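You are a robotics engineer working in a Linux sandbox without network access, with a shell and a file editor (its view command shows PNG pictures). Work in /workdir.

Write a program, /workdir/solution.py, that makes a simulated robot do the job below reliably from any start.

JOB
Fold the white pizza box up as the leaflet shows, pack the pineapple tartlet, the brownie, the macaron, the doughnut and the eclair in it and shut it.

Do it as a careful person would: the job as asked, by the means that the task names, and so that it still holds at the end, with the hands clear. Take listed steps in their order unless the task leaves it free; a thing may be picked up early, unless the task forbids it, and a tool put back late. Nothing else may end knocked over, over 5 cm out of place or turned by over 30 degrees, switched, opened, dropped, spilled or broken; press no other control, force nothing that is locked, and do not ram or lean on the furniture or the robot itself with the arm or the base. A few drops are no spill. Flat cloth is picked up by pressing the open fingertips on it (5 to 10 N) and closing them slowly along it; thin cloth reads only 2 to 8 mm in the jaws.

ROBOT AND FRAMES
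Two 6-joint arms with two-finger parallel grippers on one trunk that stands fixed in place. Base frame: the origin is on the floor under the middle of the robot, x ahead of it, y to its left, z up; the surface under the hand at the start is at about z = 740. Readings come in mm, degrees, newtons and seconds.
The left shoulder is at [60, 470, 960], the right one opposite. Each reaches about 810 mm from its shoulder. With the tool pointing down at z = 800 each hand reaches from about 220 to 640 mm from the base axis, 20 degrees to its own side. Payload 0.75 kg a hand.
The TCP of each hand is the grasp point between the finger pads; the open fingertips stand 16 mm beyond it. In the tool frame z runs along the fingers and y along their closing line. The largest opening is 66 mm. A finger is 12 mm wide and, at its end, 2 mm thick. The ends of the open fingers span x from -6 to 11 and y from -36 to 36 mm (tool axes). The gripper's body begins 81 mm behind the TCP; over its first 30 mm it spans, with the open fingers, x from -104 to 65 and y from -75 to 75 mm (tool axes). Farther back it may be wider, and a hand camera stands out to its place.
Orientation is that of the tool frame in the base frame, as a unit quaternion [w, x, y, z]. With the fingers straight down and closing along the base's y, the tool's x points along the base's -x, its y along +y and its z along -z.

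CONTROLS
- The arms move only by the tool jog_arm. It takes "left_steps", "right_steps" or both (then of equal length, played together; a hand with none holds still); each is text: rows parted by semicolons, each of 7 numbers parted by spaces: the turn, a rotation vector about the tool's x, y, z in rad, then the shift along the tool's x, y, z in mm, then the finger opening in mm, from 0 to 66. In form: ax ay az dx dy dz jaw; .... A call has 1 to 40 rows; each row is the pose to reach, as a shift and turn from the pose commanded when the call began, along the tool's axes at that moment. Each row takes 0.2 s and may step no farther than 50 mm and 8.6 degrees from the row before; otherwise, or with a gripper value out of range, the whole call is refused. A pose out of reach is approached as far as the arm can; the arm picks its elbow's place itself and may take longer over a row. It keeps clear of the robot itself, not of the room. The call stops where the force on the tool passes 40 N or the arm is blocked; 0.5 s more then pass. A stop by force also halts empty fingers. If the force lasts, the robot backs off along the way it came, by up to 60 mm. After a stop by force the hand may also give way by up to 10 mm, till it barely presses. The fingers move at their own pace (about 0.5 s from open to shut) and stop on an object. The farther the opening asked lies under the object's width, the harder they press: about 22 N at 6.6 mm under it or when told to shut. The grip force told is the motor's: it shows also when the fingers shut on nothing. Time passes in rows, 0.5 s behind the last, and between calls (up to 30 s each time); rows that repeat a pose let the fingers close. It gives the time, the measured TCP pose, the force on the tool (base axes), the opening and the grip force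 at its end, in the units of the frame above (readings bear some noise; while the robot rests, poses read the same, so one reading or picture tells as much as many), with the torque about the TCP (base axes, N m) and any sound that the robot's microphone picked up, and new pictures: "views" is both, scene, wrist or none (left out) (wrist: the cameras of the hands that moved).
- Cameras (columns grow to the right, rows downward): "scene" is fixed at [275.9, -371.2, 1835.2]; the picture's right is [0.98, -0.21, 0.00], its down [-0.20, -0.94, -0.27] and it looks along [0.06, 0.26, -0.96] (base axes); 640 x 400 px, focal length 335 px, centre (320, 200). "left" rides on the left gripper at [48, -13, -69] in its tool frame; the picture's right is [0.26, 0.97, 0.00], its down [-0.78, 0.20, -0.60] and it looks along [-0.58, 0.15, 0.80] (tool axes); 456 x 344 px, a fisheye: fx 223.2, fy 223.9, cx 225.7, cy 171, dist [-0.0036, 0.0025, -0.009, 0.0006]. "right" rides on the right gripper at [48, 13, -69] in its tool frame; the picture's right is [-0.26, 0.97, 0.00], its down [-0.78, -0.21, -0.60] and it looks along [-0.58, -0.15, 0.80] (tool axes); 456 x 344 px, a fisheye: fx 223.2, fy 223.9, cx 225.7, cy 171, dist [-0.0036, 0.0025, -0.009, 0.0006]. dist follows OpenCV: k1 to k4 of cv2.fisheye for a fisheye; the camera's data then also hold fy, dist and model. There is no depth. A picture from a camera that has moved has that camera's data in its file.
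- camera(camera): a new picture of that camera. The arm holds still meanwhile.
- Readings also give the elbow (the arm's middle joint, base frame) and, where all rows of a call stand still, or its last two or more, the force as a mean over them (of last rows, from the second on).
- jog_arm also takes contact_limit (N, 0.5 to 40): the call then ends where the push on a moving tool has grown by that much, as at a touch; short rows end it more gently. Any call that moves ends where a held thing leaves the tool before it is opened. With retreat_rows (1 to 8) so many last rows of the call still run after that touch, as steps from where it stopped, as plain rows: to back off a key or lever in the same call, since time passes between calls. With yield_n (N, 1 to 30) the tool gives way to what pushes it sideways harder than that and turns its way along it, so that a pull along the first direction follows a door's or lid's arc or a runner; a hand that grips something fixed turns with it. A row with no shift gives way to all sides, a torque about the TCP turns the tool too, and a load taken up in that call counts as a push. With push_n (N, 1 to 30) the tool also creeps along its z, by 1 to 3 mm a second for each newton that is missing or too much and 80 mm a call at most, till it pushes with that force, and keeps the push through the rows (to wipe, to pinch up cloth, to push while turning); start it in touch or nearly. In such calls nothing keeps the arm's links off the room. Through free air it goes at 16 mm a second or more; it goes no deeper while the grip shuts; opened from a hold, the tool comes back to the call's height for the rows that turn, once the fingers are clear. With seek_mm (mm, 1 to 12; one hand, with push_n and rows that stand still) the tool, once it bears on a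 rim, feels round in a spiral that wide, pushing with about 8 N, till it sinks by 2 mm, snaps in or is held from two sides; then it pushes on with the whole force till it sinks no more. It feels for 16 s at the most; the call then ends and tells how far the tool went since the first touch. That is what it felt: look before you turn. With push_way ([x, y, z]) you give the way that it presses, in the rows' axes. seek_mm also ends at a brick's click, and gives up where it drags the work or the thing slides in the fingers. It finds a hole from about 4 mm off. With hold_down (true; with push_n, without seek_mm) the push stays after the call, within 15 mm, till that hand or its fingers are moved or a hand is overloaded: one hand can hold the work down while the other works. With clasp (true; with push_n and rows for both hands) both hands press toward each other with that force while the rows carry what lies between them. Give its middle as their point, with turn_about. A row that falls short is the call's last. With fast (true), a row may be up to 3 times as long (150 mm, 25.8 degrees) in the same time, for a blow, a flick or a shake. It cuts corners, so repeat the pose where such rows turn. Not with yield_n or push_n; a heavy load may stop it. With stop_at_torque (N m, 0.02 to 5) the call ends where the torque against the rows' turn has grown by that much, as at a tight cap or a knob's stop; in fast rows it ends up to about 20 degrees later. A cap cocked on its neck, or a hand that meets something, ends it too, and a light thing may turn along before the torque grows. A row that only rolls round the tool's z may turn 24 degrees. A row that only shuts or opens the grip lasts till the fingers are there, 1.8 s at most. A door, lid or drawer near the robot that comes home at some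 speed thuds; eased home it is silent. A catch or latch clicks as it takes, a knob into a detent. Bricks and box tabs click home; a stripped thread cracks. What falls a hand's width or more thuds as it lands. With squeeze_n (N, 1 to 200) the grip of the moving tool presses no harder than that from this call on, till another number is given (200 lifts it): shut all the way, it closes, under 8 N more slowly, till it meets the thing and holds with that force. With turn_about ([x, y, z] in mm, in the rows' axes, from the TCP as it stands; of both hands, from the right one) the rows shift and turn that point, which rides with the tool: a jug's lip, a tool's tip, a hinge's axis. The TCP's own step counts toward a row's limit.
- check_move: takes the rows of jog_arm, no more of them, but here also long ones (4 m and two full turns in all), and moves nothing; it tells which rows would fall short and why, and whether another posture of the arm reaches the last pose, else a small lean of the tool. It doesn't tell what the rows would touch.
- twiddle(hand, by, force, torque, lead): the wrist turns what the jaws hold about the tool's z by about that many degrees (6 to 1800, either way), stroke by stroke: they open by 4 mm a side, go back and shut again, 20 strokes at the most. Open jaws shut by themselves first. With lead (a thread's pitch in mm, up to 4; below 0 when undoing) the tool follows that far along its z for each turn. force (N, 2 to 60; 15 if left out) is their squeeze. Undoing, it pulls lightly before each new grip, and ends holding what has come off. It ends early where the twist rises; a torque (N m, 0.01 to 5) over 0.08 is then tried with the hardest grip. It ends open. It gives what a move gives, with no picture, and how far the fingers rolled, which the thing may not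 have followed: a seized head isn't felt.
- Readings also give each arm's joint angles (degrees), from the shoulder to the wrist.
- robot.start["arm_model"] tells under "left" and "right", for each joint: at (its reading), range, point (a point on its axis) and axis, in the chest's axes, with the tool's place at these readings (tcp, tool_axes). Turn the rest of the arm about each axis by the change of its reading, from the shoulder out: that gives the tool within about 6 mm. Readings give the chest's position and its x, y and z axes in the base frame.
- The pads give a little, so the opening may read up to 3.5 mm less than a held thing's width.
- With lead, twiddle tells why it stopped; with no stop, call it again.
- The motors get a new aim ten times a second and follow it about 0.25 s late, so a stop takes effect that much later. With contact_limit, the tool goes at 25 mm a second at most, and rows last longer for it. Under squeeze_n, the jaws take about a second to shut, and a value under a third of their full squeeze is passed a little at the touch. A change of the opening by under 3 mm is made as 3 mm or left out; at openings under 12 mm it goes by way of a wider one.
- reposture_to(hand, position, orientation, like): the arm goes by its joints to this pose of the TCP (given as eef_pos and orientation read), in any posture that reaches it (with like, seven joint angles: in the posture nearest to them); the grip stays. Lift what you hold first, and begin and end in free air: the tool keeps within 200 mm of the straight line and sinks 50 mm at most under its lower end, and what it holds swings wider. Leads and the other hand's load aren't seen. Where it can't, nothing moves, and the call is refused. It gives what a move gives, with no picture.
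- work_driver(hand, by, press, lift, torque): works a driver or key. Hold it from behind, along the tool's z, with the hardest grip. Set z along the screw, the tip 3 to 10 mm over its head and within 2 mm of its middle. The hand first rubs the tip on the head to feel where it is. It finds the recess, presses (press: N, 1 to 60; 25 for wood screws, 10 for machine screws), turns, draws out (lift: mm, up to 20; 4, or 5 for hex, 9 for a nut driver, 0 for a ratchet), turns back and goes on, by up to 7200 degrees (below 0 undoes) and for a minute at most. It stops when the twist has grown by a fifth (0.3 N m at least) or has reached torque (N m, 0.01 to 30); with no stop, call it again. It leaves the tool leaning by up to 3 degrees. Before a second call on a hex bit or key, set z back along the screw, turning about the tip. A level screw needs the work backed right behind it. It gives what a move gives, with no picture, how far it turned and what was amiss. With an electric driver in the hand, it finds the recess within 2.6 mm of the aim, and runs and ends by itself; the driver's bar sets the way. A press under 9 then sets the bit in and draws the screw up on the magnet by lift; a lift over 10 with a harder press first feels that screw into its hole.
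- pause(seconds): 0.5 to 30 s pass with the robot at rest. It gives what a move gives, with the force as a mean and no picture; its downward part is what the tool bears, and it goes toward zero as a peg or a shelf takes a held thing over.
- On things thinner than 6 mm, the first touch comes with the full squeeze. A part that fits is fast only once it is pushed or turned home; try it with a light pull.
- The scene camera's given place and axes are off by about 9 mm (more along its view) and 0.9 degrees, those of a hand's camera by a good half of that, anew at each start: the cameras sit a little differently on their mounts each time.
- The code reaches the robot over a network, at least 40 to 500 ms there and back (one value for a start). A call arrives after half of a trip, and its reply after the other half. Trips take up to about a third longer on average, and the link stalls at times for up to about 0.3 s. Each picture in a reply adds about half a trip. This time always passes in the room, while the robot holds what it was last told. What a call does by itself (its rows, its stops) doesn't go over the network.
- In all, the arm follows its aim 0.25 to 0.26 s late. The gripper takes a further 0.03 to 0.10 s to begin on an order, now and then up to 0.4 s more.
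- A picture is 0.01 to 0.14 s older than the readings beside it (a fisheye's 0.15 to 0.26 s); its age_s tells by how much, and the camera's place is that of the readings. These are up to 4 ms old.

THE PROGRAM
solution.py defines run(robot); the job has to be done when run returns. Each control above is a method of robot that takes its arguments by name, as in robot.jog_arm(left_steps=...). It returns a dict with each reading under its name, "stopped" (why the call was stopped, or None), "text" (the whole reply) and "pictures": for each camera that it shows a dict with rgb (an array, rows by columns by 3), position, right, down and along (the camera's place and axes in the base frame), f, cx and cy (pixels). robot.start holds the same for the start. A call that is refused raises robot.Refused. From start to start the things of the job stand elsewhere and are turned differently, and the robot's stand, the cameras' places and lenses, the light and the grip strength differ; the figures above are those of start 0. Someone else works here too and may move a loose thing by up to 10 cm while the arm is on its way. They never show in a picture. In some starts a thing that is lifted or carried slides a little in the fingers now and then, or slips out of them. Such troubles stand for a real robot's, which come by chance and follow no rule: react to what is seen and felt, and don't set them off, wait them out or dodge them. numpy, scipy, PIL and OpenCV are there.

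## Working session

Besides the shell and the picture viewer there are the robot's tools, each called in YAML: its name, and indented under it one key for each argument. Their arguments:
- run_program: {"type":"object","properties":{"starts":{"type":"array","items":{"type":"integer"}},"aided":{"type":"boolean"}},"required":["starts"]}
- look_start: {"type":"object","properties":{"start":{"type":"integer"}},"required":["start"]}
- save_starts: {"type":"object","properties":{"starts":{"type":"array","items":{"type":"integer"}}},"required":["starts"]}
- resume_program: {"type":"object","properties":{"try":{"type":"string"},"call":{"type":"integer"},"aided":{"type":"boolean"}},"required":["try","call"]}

Start 0 reads:
t: 0.0
left_eef_pos: [432.1, 387.9, 1042.8]
left_orientation: [-0.004, 0.0, 1.0, 0.001]
left_ft_force: [0.3, -1.0, 0.7]
left_torque: [0.0, 0.02, 0.0]
left_width: 66.0
left_finger_force: 0.1
left_joint angles: [12.5, 4.6, 0.0, 87.7, 0.0, 88.4, 12.4]
left_elbow: [140.9, 452.2, 1254.0]
right_eef_pos: [284.9, -54.5, 1041.8]
right_orientation: [-0.003, -0.001, 1.0, -0.005]
right_ft_force: [0.6, 0.8, -0.2]
right_torque: [-0.03, 0.02, 0.04]
right_width: 66.0
right_finger_force: 0.2
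right_joint angles: [61.6, 24.0, 0.0, 60.0, 0.0, 96.7, 61.5]
right_elbow: [144.0, -315.1, 1210.0]
chest position: [-0.0, -0.1, 959.9]
chest axes: [[1.0, 0.0, 0.0], [0.0, 1.0, 0.0], [0.0, 0.0, 1.0]]
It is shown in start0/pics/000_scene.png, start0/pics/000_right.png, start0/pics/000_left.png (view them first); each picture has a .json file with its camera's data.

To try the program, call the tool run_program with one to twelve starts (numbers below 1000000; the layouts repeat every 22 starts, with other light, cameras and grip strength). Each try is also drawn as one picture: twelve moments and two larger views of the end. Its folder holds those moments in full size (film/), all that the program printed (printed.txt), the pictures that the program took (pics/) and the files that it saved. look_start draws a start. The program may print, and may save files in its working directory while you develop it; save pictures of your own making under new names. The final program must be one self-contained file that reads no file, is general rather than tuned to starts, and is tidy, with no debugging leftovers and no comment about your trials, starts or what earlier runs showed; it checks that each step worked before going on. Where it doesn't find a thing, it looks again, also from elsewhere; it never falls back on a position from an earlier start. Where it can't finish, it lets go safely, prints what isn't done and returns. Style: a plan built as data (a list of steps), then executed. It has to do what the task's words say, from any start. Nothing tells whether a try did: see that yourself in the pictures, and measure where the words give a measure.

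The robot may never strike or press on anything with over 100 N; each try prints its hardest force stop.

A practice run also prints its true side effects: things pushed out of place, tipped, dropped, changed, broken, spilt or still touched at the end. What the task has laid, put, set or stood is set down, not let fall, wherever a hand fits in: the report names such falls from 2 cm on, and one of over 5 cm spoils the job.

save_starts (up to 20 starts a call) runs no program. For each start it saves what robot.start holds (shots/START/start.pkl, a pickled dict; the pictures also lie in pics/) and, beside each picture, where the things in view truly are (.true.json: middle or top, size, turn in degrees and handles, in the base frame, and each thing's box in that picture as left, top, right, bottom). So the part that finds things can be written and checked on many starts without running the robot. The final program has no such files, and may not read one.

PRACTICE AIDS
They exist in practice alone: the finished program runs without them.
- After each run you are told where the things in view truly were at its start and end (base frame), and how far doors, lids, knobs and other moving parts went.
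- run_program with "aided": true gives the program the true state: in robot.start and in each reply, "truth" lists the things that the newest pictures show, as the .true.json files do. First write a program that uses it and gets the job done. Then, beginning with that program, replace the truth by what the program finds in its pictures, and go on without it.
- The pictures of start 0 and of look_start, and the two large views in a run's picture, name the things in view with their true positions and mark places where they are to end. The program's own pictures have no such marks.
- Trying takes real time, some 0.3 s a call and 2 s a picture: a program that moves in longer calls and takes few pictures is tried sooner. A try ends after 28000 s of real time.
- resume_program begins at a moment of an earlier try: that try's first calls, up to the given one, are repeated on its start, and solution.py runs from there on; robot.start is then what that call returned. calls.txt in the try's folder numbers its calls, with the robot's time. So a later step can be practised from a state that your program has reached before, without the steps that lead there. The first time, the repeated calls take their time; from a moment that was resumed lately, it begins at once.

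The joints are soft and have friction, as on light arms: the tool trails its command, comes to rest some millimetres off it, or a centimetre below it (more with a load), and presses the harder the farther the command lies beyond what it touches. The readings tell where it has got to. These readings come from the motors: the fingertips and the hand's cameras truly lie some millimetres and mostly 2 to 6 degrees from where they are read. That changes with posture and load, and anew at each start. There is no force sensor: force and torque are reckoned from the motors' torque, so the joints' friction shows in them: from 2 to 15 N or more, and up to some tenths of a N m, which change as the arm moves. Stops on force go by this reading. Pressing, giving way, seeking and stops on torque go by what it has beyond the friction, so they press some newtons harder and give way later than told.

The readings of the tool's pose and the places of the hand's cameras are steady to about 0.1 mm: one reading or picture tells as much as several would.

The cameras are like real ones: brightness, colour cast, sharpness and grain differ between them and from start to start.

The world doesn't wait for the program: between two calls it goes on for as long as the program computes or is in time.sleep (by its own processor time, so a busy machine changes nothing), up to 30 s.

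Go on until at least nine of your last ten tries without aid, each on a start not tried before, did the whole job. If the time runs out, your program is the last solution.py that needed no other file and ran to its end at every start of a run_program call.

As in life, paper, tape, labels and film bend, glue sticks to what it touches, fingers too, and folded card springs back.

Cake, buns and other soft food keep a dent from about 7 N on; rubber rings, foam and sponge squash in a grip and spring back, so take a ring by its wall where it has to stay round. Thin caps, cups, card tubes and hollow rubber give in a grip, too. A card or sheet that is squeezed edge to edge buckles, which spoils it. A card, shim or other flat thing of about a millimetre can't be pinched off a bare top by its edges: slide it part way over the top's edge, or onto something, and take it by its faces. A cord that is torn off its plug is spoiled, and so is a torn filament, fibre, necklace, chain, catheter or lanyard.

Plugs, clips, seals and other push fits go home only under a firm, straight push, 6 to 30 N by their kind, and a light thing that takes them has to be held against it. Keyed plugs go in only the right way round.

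```bash
cd /workdir && ls -laR . | head -50 && cat start0/pics/*.json; nproc; free -g; python3 -V; pip list 2>/dev/null
```

```text
.:
total 16
drwxr-xr-x  4 agent agent 4096 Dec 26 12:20 .
drwxr-xr-x 22 root  root  4096 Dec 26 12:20 ..
drwxr-xr-x  2 agent agent 4096 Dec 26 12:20 pics
drwxr-xr-x  3 agent agent 4096 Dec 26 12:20 start0

./pics:
total 8
drwxr-xr-x 2 agent agent 4096 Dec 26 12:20 .
drwxr-xr-x 4 agent agent 4096 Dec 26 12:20 ..

./start0:
total 12
drwxr-xr-x 3 agent agent 4096 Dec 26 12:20 .
drwxr-xr-x 4 agent agent 4096 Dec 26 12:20 ..
drwxr-xr-x 2 agent agent 4096 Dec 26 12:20 pics

./start0/pics:
total 860
drwxr-xr-x 2 agent agent   4096 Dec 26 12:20 .
drwxr-xr-x 3 agent agent   4096 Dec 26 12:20 ..
-rw-r--r-- 1 agent agent    271 Jan  1  1970 000_left.json
-rw-r--r-- 1 agent agent 227358 Jan  1  1970 000_left.png
-rw-r--r-- 1 agent agent    273 Jan  1  1970 000_right.json
-rw-r--r-- 1 agent agent 224813 Jan  1  1970 000_right.png
-rw-r--r-- 1 agent agent    195 Jan  1  1970 000_scene.json
-rw-r--r-- 1 agent agent 403272 Jan  1  1970 000_scene.png
{"position": [384.6, 374.9, 1112.8], "right": [-0.2554, 0.9669, 0.0041], "down": [0.7818, 0.204, 0.5892], "along": [0.5688, 0.1537, -0.8079], "f": 223.2, "cx": 225.7, "cy": 171.0, "fy": 223.9, "dist": [-0.0036, 0.0025, -0.009, 0.0006], "model": "fisheye", "age_s": 0.178}{"position": [236.5, -40.6, 1111.1], "right": [0.2543, 0.9671, -0.012], "down": [0.7792, -0.1975, 0.5949], "along": [0.5729, -0.1607, -0.8037], "f": 223.2, "cx": 225.7, "cy": 171.0, "fy": 223.9, "dist": [-0.0036, 0.0025, -0.009, 0.0006], "model": "fisheye", "age_s": 0.162}{"position": [275.9, -371.2, 1835.2], "right": [0.9772, -0.2122, 0.0], "down": [-0.2045, -0.9417, -0.267], "along": [0.0567, 0.261, -0.9637], "f": 335.3, "cx": 320.0, "cy": 200.0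, "age_s": 0.058}2
               total        used        free      shared  buff/cache   available
Mem:               3           0           3           0           0           3
Swap:              0           0           0
Python 3.13.15
```

View /workdir/start0/pics/000_scene.png

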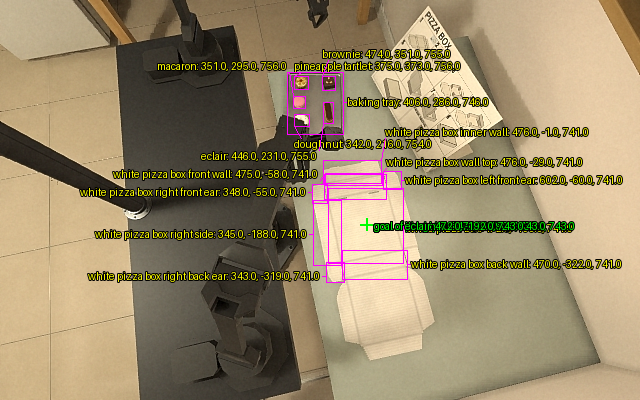

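View /workdir/start0/pics/000_right.png

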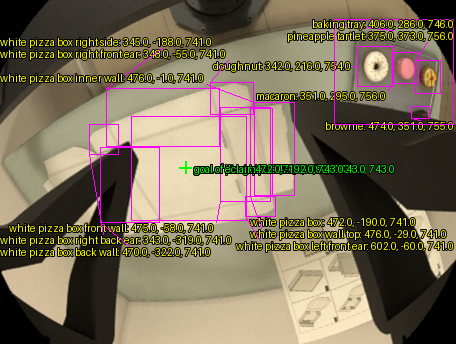

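View /workdir/start0/pics/000_left.png

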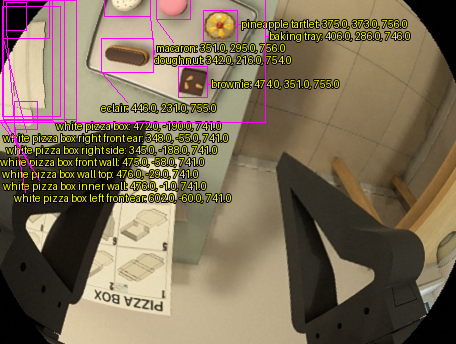

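save_starts:
  starts: [0,1,2,3,4,5,6,7,8,9,10,11,12,13,14,15,16,17,18,19]

```text
shots/0: start.pkl, pics/000_scene.true.json, pics/000_right.true.json, pics/000_left.true.json
shots/1: start.pkl, pics/000_scene.true.json, pics/000_right.true.json, pics/000_left.true.json
shots/2: start.pkl, pics/000_scene.true.json, pics/000_right.true.json, pics/000_left.true.json
shots/3: start.pkl, pics/000_scene.true.json, pics/000_right.true.json, pics/000_left.true.json
shots/4: start.pkl, pics/000_scene.true.json, pics/000_right.true.json, pics/000_left.true.json
shots/5: start.pkl, pics/000_scene.true.json, pics/000_right.true.json, pics/000_left.true.json
shots/6: start.pkl, pics/000_scene.true.json, pics/000_right.true.json, pics/000_left.true.json
shots/7: start.pkl, pics/000_scene.true.json, pics/000_right.true.json, pics/000_left.true.json
shots/8: start.pkl, pics/000_scene.true.json, pics/000_right.true.json, pics/000_left.true.json
shots/9: start.pkl, pics/000_scene.true.json, pics/000_right.true.json, pics/000_left.true.json
shots/10: start.pkl, pics/000_scene.true.json, pics/000_right.true.json, pics/000_left.true.json
shots/11: start.pkl, pics/000_scene.true.json, pics/000_right.true.json, pics/000_left.true.json
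shots/12: start.pkl, pics/000_scene.true.json, pics/000_right.true.json, pics/000_left.true.json
shots/13: start.pkl, pics/000_scene.true.json, pics/000_right.true.json, pics/000_left.true.json
shots/14: start.pkl, pics/000_scene.true.json, pics/000_right.true.json, pics/000_left.true.json
shots/15: start.pkl, pics/000_scene.true.json, pics/000_right.true.json, pics/000_left.true.json
shots/16: start.pkl, pics/000_scene.true.json, pics/000_right.true.json, pics/000_left.true.json
shots/17: start.pkl, pics/000_scene.true.json, pics/000_right.true.json, pics/000_left.true.json
shots/18: start.pkl, pics/000_scene.true.json, pics/000_right.true.json, pics/000_left.true.json
shots/19: start.pkl, pics/000_scene.true.json, pics/000_right.true.json, pics/000_left.true.json
```

save_starts:
  starts: [20,21]

```text
shots/20: start.pkl, pics/000_scene.true.json, pics/000_right.true.json, pics/000_left.true.json
shots/21: start.pkl, pics/000_scene.true.json, pics/000_right.true.json, pics/000_left.true.json
```

```bash
cd /workdir && ls -la shots/0 shots/0/pics; cat shots/0/pics/000_scene.true.json; echo; python3 -c "
import pickle
d=pickle.load(open('shots/0/start.pkl','rb'))
for k,v in d.items():
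    if k=='pictures':
        for c,p in v.items(): print(c,{a:(b if a!='rgb' else b.shape) for a,b in p.items()})
    else: print(k,':',v)
"; python3 -c "import numpy,scipy,cv2,PIL;print(numpy.__version__,scipy.__version__,cv2.__version__,PIL.__version__)"; python3 -c "import matplotlib; print(matplotlib.__version__)"; python3 -c "import mujoco"; which gcc g++
```

```text
shots/0:
total 1688
drwxr-xr-x  3 agent agent    4096 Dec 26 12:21 .
drwxr-xr-x 24 agent agent    4096 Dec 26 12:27 ..
drwxr-xr-x  2 agent agent    4096 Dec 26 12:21 pics
-rw-r--r--  1 agent agent 1714015 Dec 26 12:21 start.pkl

shots/0/pics:
total 828
drwxr-xr-x 2 agent agent   4096 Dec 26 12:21 .
drwxr-xr-x 3 agent agent   4096 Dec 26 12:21 ..
-rw-r--r-- 1 agent agent    271 Jan  1  1970 000_left.json
-rw-r--r-- 1 agent agent 211048 Jan  1  1970 000_left.png
-rw-r--r-- 1 agent agent   3126 Jan  1  1970 000_left.true.json
-rw-r--r-- 1 agent agent    273 Jan  1  1970 000_right.json
-rw-r--r-- 1 agent agent 204540 Jan  1  1970 000_right.png
-rw-r--r-- 1 agent agent   3180 Jan  1  1970 000_right.true.json
-rw-r--r-- 1 agent agent    195 Jan  1  1970 000_scene.json
-rw-r--r-- 1 agent agent 394552 Jan  1  1970 000_scene.png
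-rw-r--r-- 1 agent agent   3213 Jan  1  1970 000_scene.true.json
{"time_s": 0.0, "things": [{"name": "white pizza box", "centre": [472.0, -190.0, 741.0], "size": [203.0, 213.0, 3.0], "yaw": 179.0, "tilt": 0, "foot_top_z": [740.0, 743.0], "box": [328, 188, 403, 263]}, {"name": "pineapple tartlet", "centre": [375.0, 373.0, 756.0], "size": [49.0, 49.0, 25.0], "yaw": 167.0, "tilt": 0, "foot_top_z": [744.0, 769.0], "box": [294, 76, 308, 89]}, {"name": "white pizza box inside", "top": [472.0, -192.0, 743.0], "size": [176.0, 176.0], "yaw": 179.0}, {"name": "brownie", "centre": [474.0, 351.0, 755.0], "size": [40.0, 40.0, 22.0], "yaw": 179.0, "tilt": 0, "foot_top_z": [744.0, 766.0], "box": [322, 76, 335, 90]}, {"name": "macaron", "centre": [351.0, 295.0, 756.0], "size": [42.0, 42.0, 24.0], "yaw": 167.0, "tilt": 0, "foot_top_z": [744.0, 768.0], "box": [293, 96, 305, 108]}, {"name": "doughnut", "centre": [342.0, 216.0, 754.0], "size": [56.0, 56.0, 21.0], "yaw": 167.0, "tilt": 0, "foot_top_z": [744.0, 765.0], "box": [294, 114, 309, 126]}, {"name": "eclair", "centre": [446.0, 231.0, 755.0], "size": [28.0, 80.0, 22.0], "yaw": 175.0, "tilt": 0, "foot_top_z": [744.0, 766.0], "box": [323, 102, 333, 123]}, {"name": "white pizza box right front ear", "centre": [348.0, -55.0, 741.0], "handles": [[353.0, -33.0, 741.0]], "moves": "turns", "axis": [1.0, -0.02, 0.0], "pivot": [347.0, -85.0, 741.0], "now": -0.0, "shut_open": [90.0, 0.0], "box": [312, 184, 327, 203]}, {"name": "baking tray", "centre": [406.0, 286.0, 746.0], "size": [200.0, 250.0, 12.0], "yaw": 167.0, "tilt": 0, "foot_top_z": [740.0, 752.0], "box": [287, 72, 343, 134]}, {"name": "white pizza box right side", "centre": [345.0, -188.0, 741.0], "moves": "turns", "axis": [0.02, 1.0, 0.0], "pivot": [371.0, -188.0, 741.0], "now": 0.0, "shut_open":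 [90.0, 0.0], "box": [313, 200, 341, 265]}, {"name": "white pizza box front wall", "centre": [475.0, -58.0, 741.0], "moves": "turns", "axis": [1.0, -0.02, 0.0], "pivot": [475.0, -84.0, 741.0], "now": -0.0, "shut_open": [90.0, 0.0], "box": [324, 174, 386, 199]}, {"name": "white pizza box wall top", "centre": [476.0, -29.0, 741.0], "moves": "turns", "axis": [1.0, -0.02, 0.0], "pivot": [476.0, -33.0, 741.0], "now": -0.0, "shut_open": [90.0, 0.0], "box": [325, 173, 382, 185]}, {"name": "white pizza box inner wall", "centre": [476.0, -1.0, 741.0], "handles": [[476.0, 16.0, 741.0]], "moves": "turns", "axis": [1.0, -0.02, 0.0], "pivot": [476.0, -26.0, 741.0], "now": 0.0, "shut_open": [90.0, 0.0], "box": [323, 160, 381, 183]}, {"name": "white pizza box right back ear", "centre": [343.0, -319.0, 741.0], "handles": [[347.0, -341.0, 741.0]], "moves": "turns", "axis": [-1.0, 0.02, 0.0], "pivot": [343.0, -291.0, 741.0], "now": 0.0, "shut_open": [90.0, 0.0], "box": [326, 262, 344, 282]}, {"name": "white pizza box left front ear", "centre": [602.0, -60.0, 741.0], "handles": [[592.0, -37.0, 741.0]], "moves": "turns", "axis": [1.0, -0.02, 0.0], "pivot": [602.0, -89.0, 741.0], "now": -0.0, "shut_open": [90.0, 0.0], "box": [383, 171, 401, 189]}, {"name": "white pizza box back wall", "centre": [470.0, -322.0, 741.0], "moves": "turns", "axis": [-1.0, 0.02, 0.0], "pivot": [470.0, -297.0, 741.0], "now": -0.0, "shut_open": [90.0, 0.0], "box": [342, 250, 407, 279]}]}
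stopped : None
text : t: 0.0
left_eef_pos: [432.1, 387.9, 1042.8]
left_orientation: [-0.004, 0.0, 1.0, 0.001]
left_ft_force: [0.3, -1.0, 0.7]
left_torque: [0.0, 0.02, 0.0]
left_width: 66.0
left_finger_force: 0.1
left_joint angles: [12.5, 4.6, 0.0, 87.7, 0.0, 88.4, 12.4]
left_elbow: [140.9, 452.2, 1254.0]
right_eef_pos: [284.9, -54.5, 1041.8]
right_orientation: [-0.003, -0.001, 1.0, -0.005]
right_ft_force: [0.6, 0.8, -0.2]
right_torque: [-0.03, 0.02, 0.04]
right_width: 66.0
right_finger_force: 0.2
right_joint angles: [61.6, 24.0, 0.0, 60.0, 0.0, 96.7, 61.5]
right_elbow: [144.0, -315.1, 1210.0]
chest position: [-0.0, -0.1, 959.9]
chest axes: [[1.0, 0.0, 0.0], [0.0, 1.0, 0.0], [0.0, 0.0, 1.0]]
t : 0.0
left_eef_pos : [432.1, 387.9, 1042.8]
left_orientation : [-0.004, 0.0, 1.0, 0.001]
left_ft_force : [0.3, -1.0, 0.7]
left_torque : [0.0, 0.02, 0.0]
left_width : 66.0
left_finger_force : 0.1
left_joint angles : [12.5, 4.6, 0.0, 87.7, 0.0, 88.4, 12.4]
left_elbow : [140.9, 452.2, 1254.0]
right_eef_pos : [284.9, -54.5, 1041.8]
right_orientation : [-0.003, -0.001, 1.0, -0.005]
right_ft_force : [0.6, 0.8, -0.2]
right_torque : [-0.03, 0.02, 0.04]
right_width : 66.0
right_finger_force : 0.2
right_joint angles : [61.6, 24.0, 0.0, 60.0, 0.0, 96.7, 61.5]
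right_elbow : [144.0, -315.1, 1210.0]
chest position : [-0.0, -0.1, 959.9]
chest axes : [[1.0, 0.0, 0.0], [0.0, 1.0, 0.0], [0.0, 0.0, 1.0]]
scene {'position': array([ 275.9, -371.2, 1835.2]), 'right': array([ 0.9772, -0.2122,  0.    ]), 'down': array([-0.2045, -0.9417, -0.267 ]), 'along': array([ 0.0567,  0.261 , -0.9637]), 'f': 335.3, 'cx': 320.0, 'cy': 200.0, 'age_s': 0.058, 'rgb': (400, 640, 3)}
right {'position': array([ 236.5,  -40.6, 1111.1]), 'right': array([ 0.2543,  0.9671, -0.012 ]), 'down': array([ 0.7792, -0.1975,  0.5949]), 'along': array([ 0.5729, -0.1607, -0.8037]), 'f': 223.2, 'cx': 225.7, 'cy': 171.0, 'fy': 223.9, 'dist': array([-0.0036,  0.0025, -0.009 ,  0.0006]), 'model': 'fisheye', 'age_s': 0.162, 'rgb': (344, 456, 3)}
left {'position': array([ 384.6,  374.9, 1112.8]), 'right': array([-0.2554,  0.9669,  0.0041]), 'down': array([0.7818, 0.204 , 0.5892]), 'along': array([ 0.5688,  0.1537, -0.8079]), 'f': 223.2, 'cx': 225.7, 'cy': 171.0, 'fy': 223.9, 'dist': array([-0.0036,  0.0025, -0.009 ,  0.0006]), 'model': 'fisheye', 'age_s': 0.178, 'rgb': (344, 456, 3)}
arm_model : {'left': {'at': [12.48, 4.58, 0.0, 87.66, 0.0, 88.35, 12.39], 'range': [[-175.0, 175.0], [-104.0, 70.0], [0.0, 0.0], [2.0, 178.0], [-175.0, 175.0], [-105.0, 126.0], [-175.0, 175.0]], 'point': [[60.0, 470.0, -48.1], [60.0, 470.0, 0.0], [60.0, 470.0, 0.0], [141.3, 452.0, 294.3], [336.5, 408.8, 286.5], [434.0, 387.2, 282.6], [433.0, 387.5, 177.8]], 'axis': [[0.0, 0.0, -1.0], [0.2161, 0.9764, 0.0], [0.0, 0.0, 0.0], [0.2161, 0.9764, 0.0], [-0.9756, 0.2159, 0.0391], [0.2161, 0.9764, 0.0], [0.0101, -0.0022, 0.9999]], 'slides': [False, False, False, False, False, False, False], 'tcp': [432.1, 387.7, 82.8], 'tool_axes': [[-1.0, 0.0007, 0.0093], [0.0007, 1.0, 0.0022], [-0.0093, 0.0022, -1.0]]}, 'right':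 {'at': [61.6, 23.99, 0.0, 59.95, -0.01, 96.73, 61.47], 'range': [[-175.0, 175.0], [-104.0, 70.0], [0.0, 0.0], [2.0, 178.0], [-175.0, 175.0], [-105.0, 126.0], [-175.0, 175.0]], 'point': [[60.0, -470.0, -48.0], [60.0, -470.0, 0.0], [60.0, -470.0, 0.0], [143.9, -314.8, 249.9], [238.5, -139.9, 271.0], [285.8, -52.4, 281.5], [285.2, -53.5, 176.8]], 'axis': [[0.0, 0.0, 1.0], [-0.8796, 0.4756, 0.0], [0.0, 0.0, 0.0], [-0.8796, 0.4756, 0.0], [0.473, 0.8747, 0.1054], [-0.8796, 0.4756, -0.0002], [-0.0054, -0.0104, -0.9999]], 'slides': [False, False, False, False, False, False, False], 'tcp': [284.8, -54.5, 81.8], 'tool_axes': [[-1.0, -0.0014, 0.0046], [-0.0014, 0.9999, -0.0104], [-0.0046, -0.0104, -0.9999]]}}
2.3.5 1.16.1 4.12.0 12.3.0Traceback (most recent call last):
  File "<string>", line 1, in <module>
    import matplotlib; print(matplotlib.__version__)
    ^^^^^^^^^^^^^^^^^
ModuleNotFoundError: No module named 'matplotlib'
which: no gcc in (/usr/local/sbin:/usr/local/bin:/usr/sbin:/usr/bin:/sbin:/bin)
which: no g++ in (/usr/local/sbin:/usr/local/bin:/usr/sbin:/usr/bin:/sbin:/bin)
```

```bash
cd /workdir && python3 -c "import mujoco; print(mujoco.__version__)"; mkdir -p v; python3 -c "
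from PIL import Image
im=Image.open('shots/0/pics/000_scene.png'); im.resize((1600,1000),Image.LANCZOS).save('v/a.png')
ims=[Image.open(f'shots/{i}/pics/000_scene.png') for i in range(22)]
for k in range(4):
    W=Image.new('RGB',(640*2,400*3))
    for j,im in enumerate(ims[k*6:k*6+6]): W.paste(im,(640*(j%2),400*(j//2)))
    W.save(f'v/m{k}.png')
"
python3 - <<E
import json
for i in range(22):
    T={}
    for c in ['scene','left','right']:
        for t in json.load(open(f'/workdir/shots/{i}/pics/000_{c}.true.json'))['things']: T[t['name']]=t
    print(i,[(n,T[n]['centre'],T[n].get('yaw'),T[n].get('size')) for n in ['white pizza box','baking tray'] if n in T], [n for n in T if not n.startswith('white') and n not in ('baking tray','eclair','doughnut','macaron','brownie','pineapple tartlet')])
E
```

```text
3.10.0
0 [('white pizza box', [472.0, -190.0, 741.0], 179.0, [203.0, 213.0, 3.0]), ('baking tray', [406.0, 286.0, 746.0], 167.0, [200.0, 250.0, 12.0])] []
1 [('white pizza box', [431.0, -83.0, 741.0], 163.0, [203.0, 213.0, 3.0]), ('baking tray', [432.0, 352.0, 746.0], 58.0, [200.0, 250.0, 12.0])] []
2 [('white pizza box', [441.0, -81.0, 741.0], 174.0, [203.0, 213.0, 3.0]), ('baking tray', [448.0, 323.0, 746.0], 68.0, [200.0, 250.0, 12.0])] []
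3 [('white pizza box', [420.0, -80.0, 741.0], -164.0, [203.0, 213.0, 3.0])] []
4 [('white pizza box', [383.0, -135.0, 741.0], 151.0, [203.0, 213.0, 3.0]), ('baking tray', [413.0, 320.0, 746.0], 17.0, [200.0, 250.0, 12.0])] []
5 [('white pizza box', [423.0, -127.0, 741.0], 156.0, [203.0, 213.0, 3.0]), ('baking tray', [345.0, 307.0, 746.0], -90.0, [200.0, 250.0, 12.0])] []
6 [('white pizza box', [371.0, -109.0, 741.0], -177.0, [203.0, 213.0, 3.0]), ('baking tray', [407.0, 319.0, 746.0], -105.0, [200.0, 250.0, 12.0])] []
7 [('white pizza box', [410.0, -76.0, 741.0], 152.0, [203.0, 213.0, 3.0]), ('baking tray', [424.0, 312.0, 746.0], -161.0, [200.0, 250.0, 12.0])] []
8 [('white pizza box', [409.0, -105.0, 741.0], 142.0, [203.0, 213.0, 3.0]), ('baking tray', [401.0, 308.0, 746.0], -138.0, [200.0, 250.0, 12.0])] []
9 [('white pizza box', [496.0, -24.0, 741.0], -173.0, [203.0, 213.0, 3.0]), ('baking tray', [411.0, 311.0, 746.0], 89.0, [200.0, 250.0, 12.0])] []
10 [('white pizza box', [426.0, -47.0, 741.0], 176.0, [203.0, 213.0, 3.0]), ('baking tray', [417.0, 338.0, 746.0], -76.0, [200.0, 250.0, 12.0])] []
11 [('white pizza box', [420.0, -24.0, 741.0], -175.0, [203.0, 213.0, 3.0])] []
12 [('white pizza box', [364.0, -58.0, 741.0], -167.0, [203.0, 213.0, 3.0]), ('baking tray', [393.0, 333.0, 746.0], -166.0, [200.0, 250.0, 12.0])] []
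13 [('white pizza box', [428.0, -79.0, 741.0], 163.0, [203.0, 213.0, 3.0]), ('baking tray', [443.0, 324.0, 746.0], 165.0, [200.0, 250.0, 12.0])] []
14 [('white pizza box', [362.0, -108.0, 741.0], 179.0, [203.0, 213.0, 3.0]), ('baking tray', [388.0, 312.0, 746.0], -4.0, [200.0, 250.0, 12.0])] ['leaflet']
15 [('white pizza box', [451.0, -61.0, 741.0], 169.0, [203.0, 213.0, 3.0]), ('baking tray', [417.0, 304.0, 746.0], 14.0, [200.0, 250.0, 12.0])] []
16 [('white pizza box', [394.0, -139.0, 741.0], -179.0, [203.0, 213.0, 3.0]), ('baking tray', [453.0, 297.0, 746.0], 90.0, [200.0, 250.0, 12.0])] []
17 [('white pizza box', [406.0, -76.0, 741.0], -177.0, [203.0, 213.0, 3.0]), ('baking tray', [457.0, 339.0, 746.0], -40.0, [200.0, 250.0, 12.0])] []
18 [('white pizza box', [470.0, -120.0, 741.0], -173.0, [203.0, 213.0, 3.0]), ('baking tray', [463.0, 282.0, 746.0], -103.0, [200.0, 250.0, 12.0])] []
19 [('white pizza box', [438.0, -189.0, 741.0], -164.0, [203.0, 213.0, 3.0]), ('baking tray', [418.0, 280.0, 746.0], 84.0, [200.0, 250.0, 12.0])] ['leaflet']
20 [('white pizza box', [435.0, -40.0, 741.0], -163.0, [203.0, 213.0, 3.0]), ('baking tray', [461.0, 319.0, 746.0], -103.0, [200.0, 250.0, 12.0])] []
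21 [('white pizza box', [406.0, -97.0, 741.0], -149.0, [203.0, 213.0, 3.0]), ('baking tray', [415.0, 312.0, 746.0], 57.0, [200.0, 250.0, 12.0])] []
```

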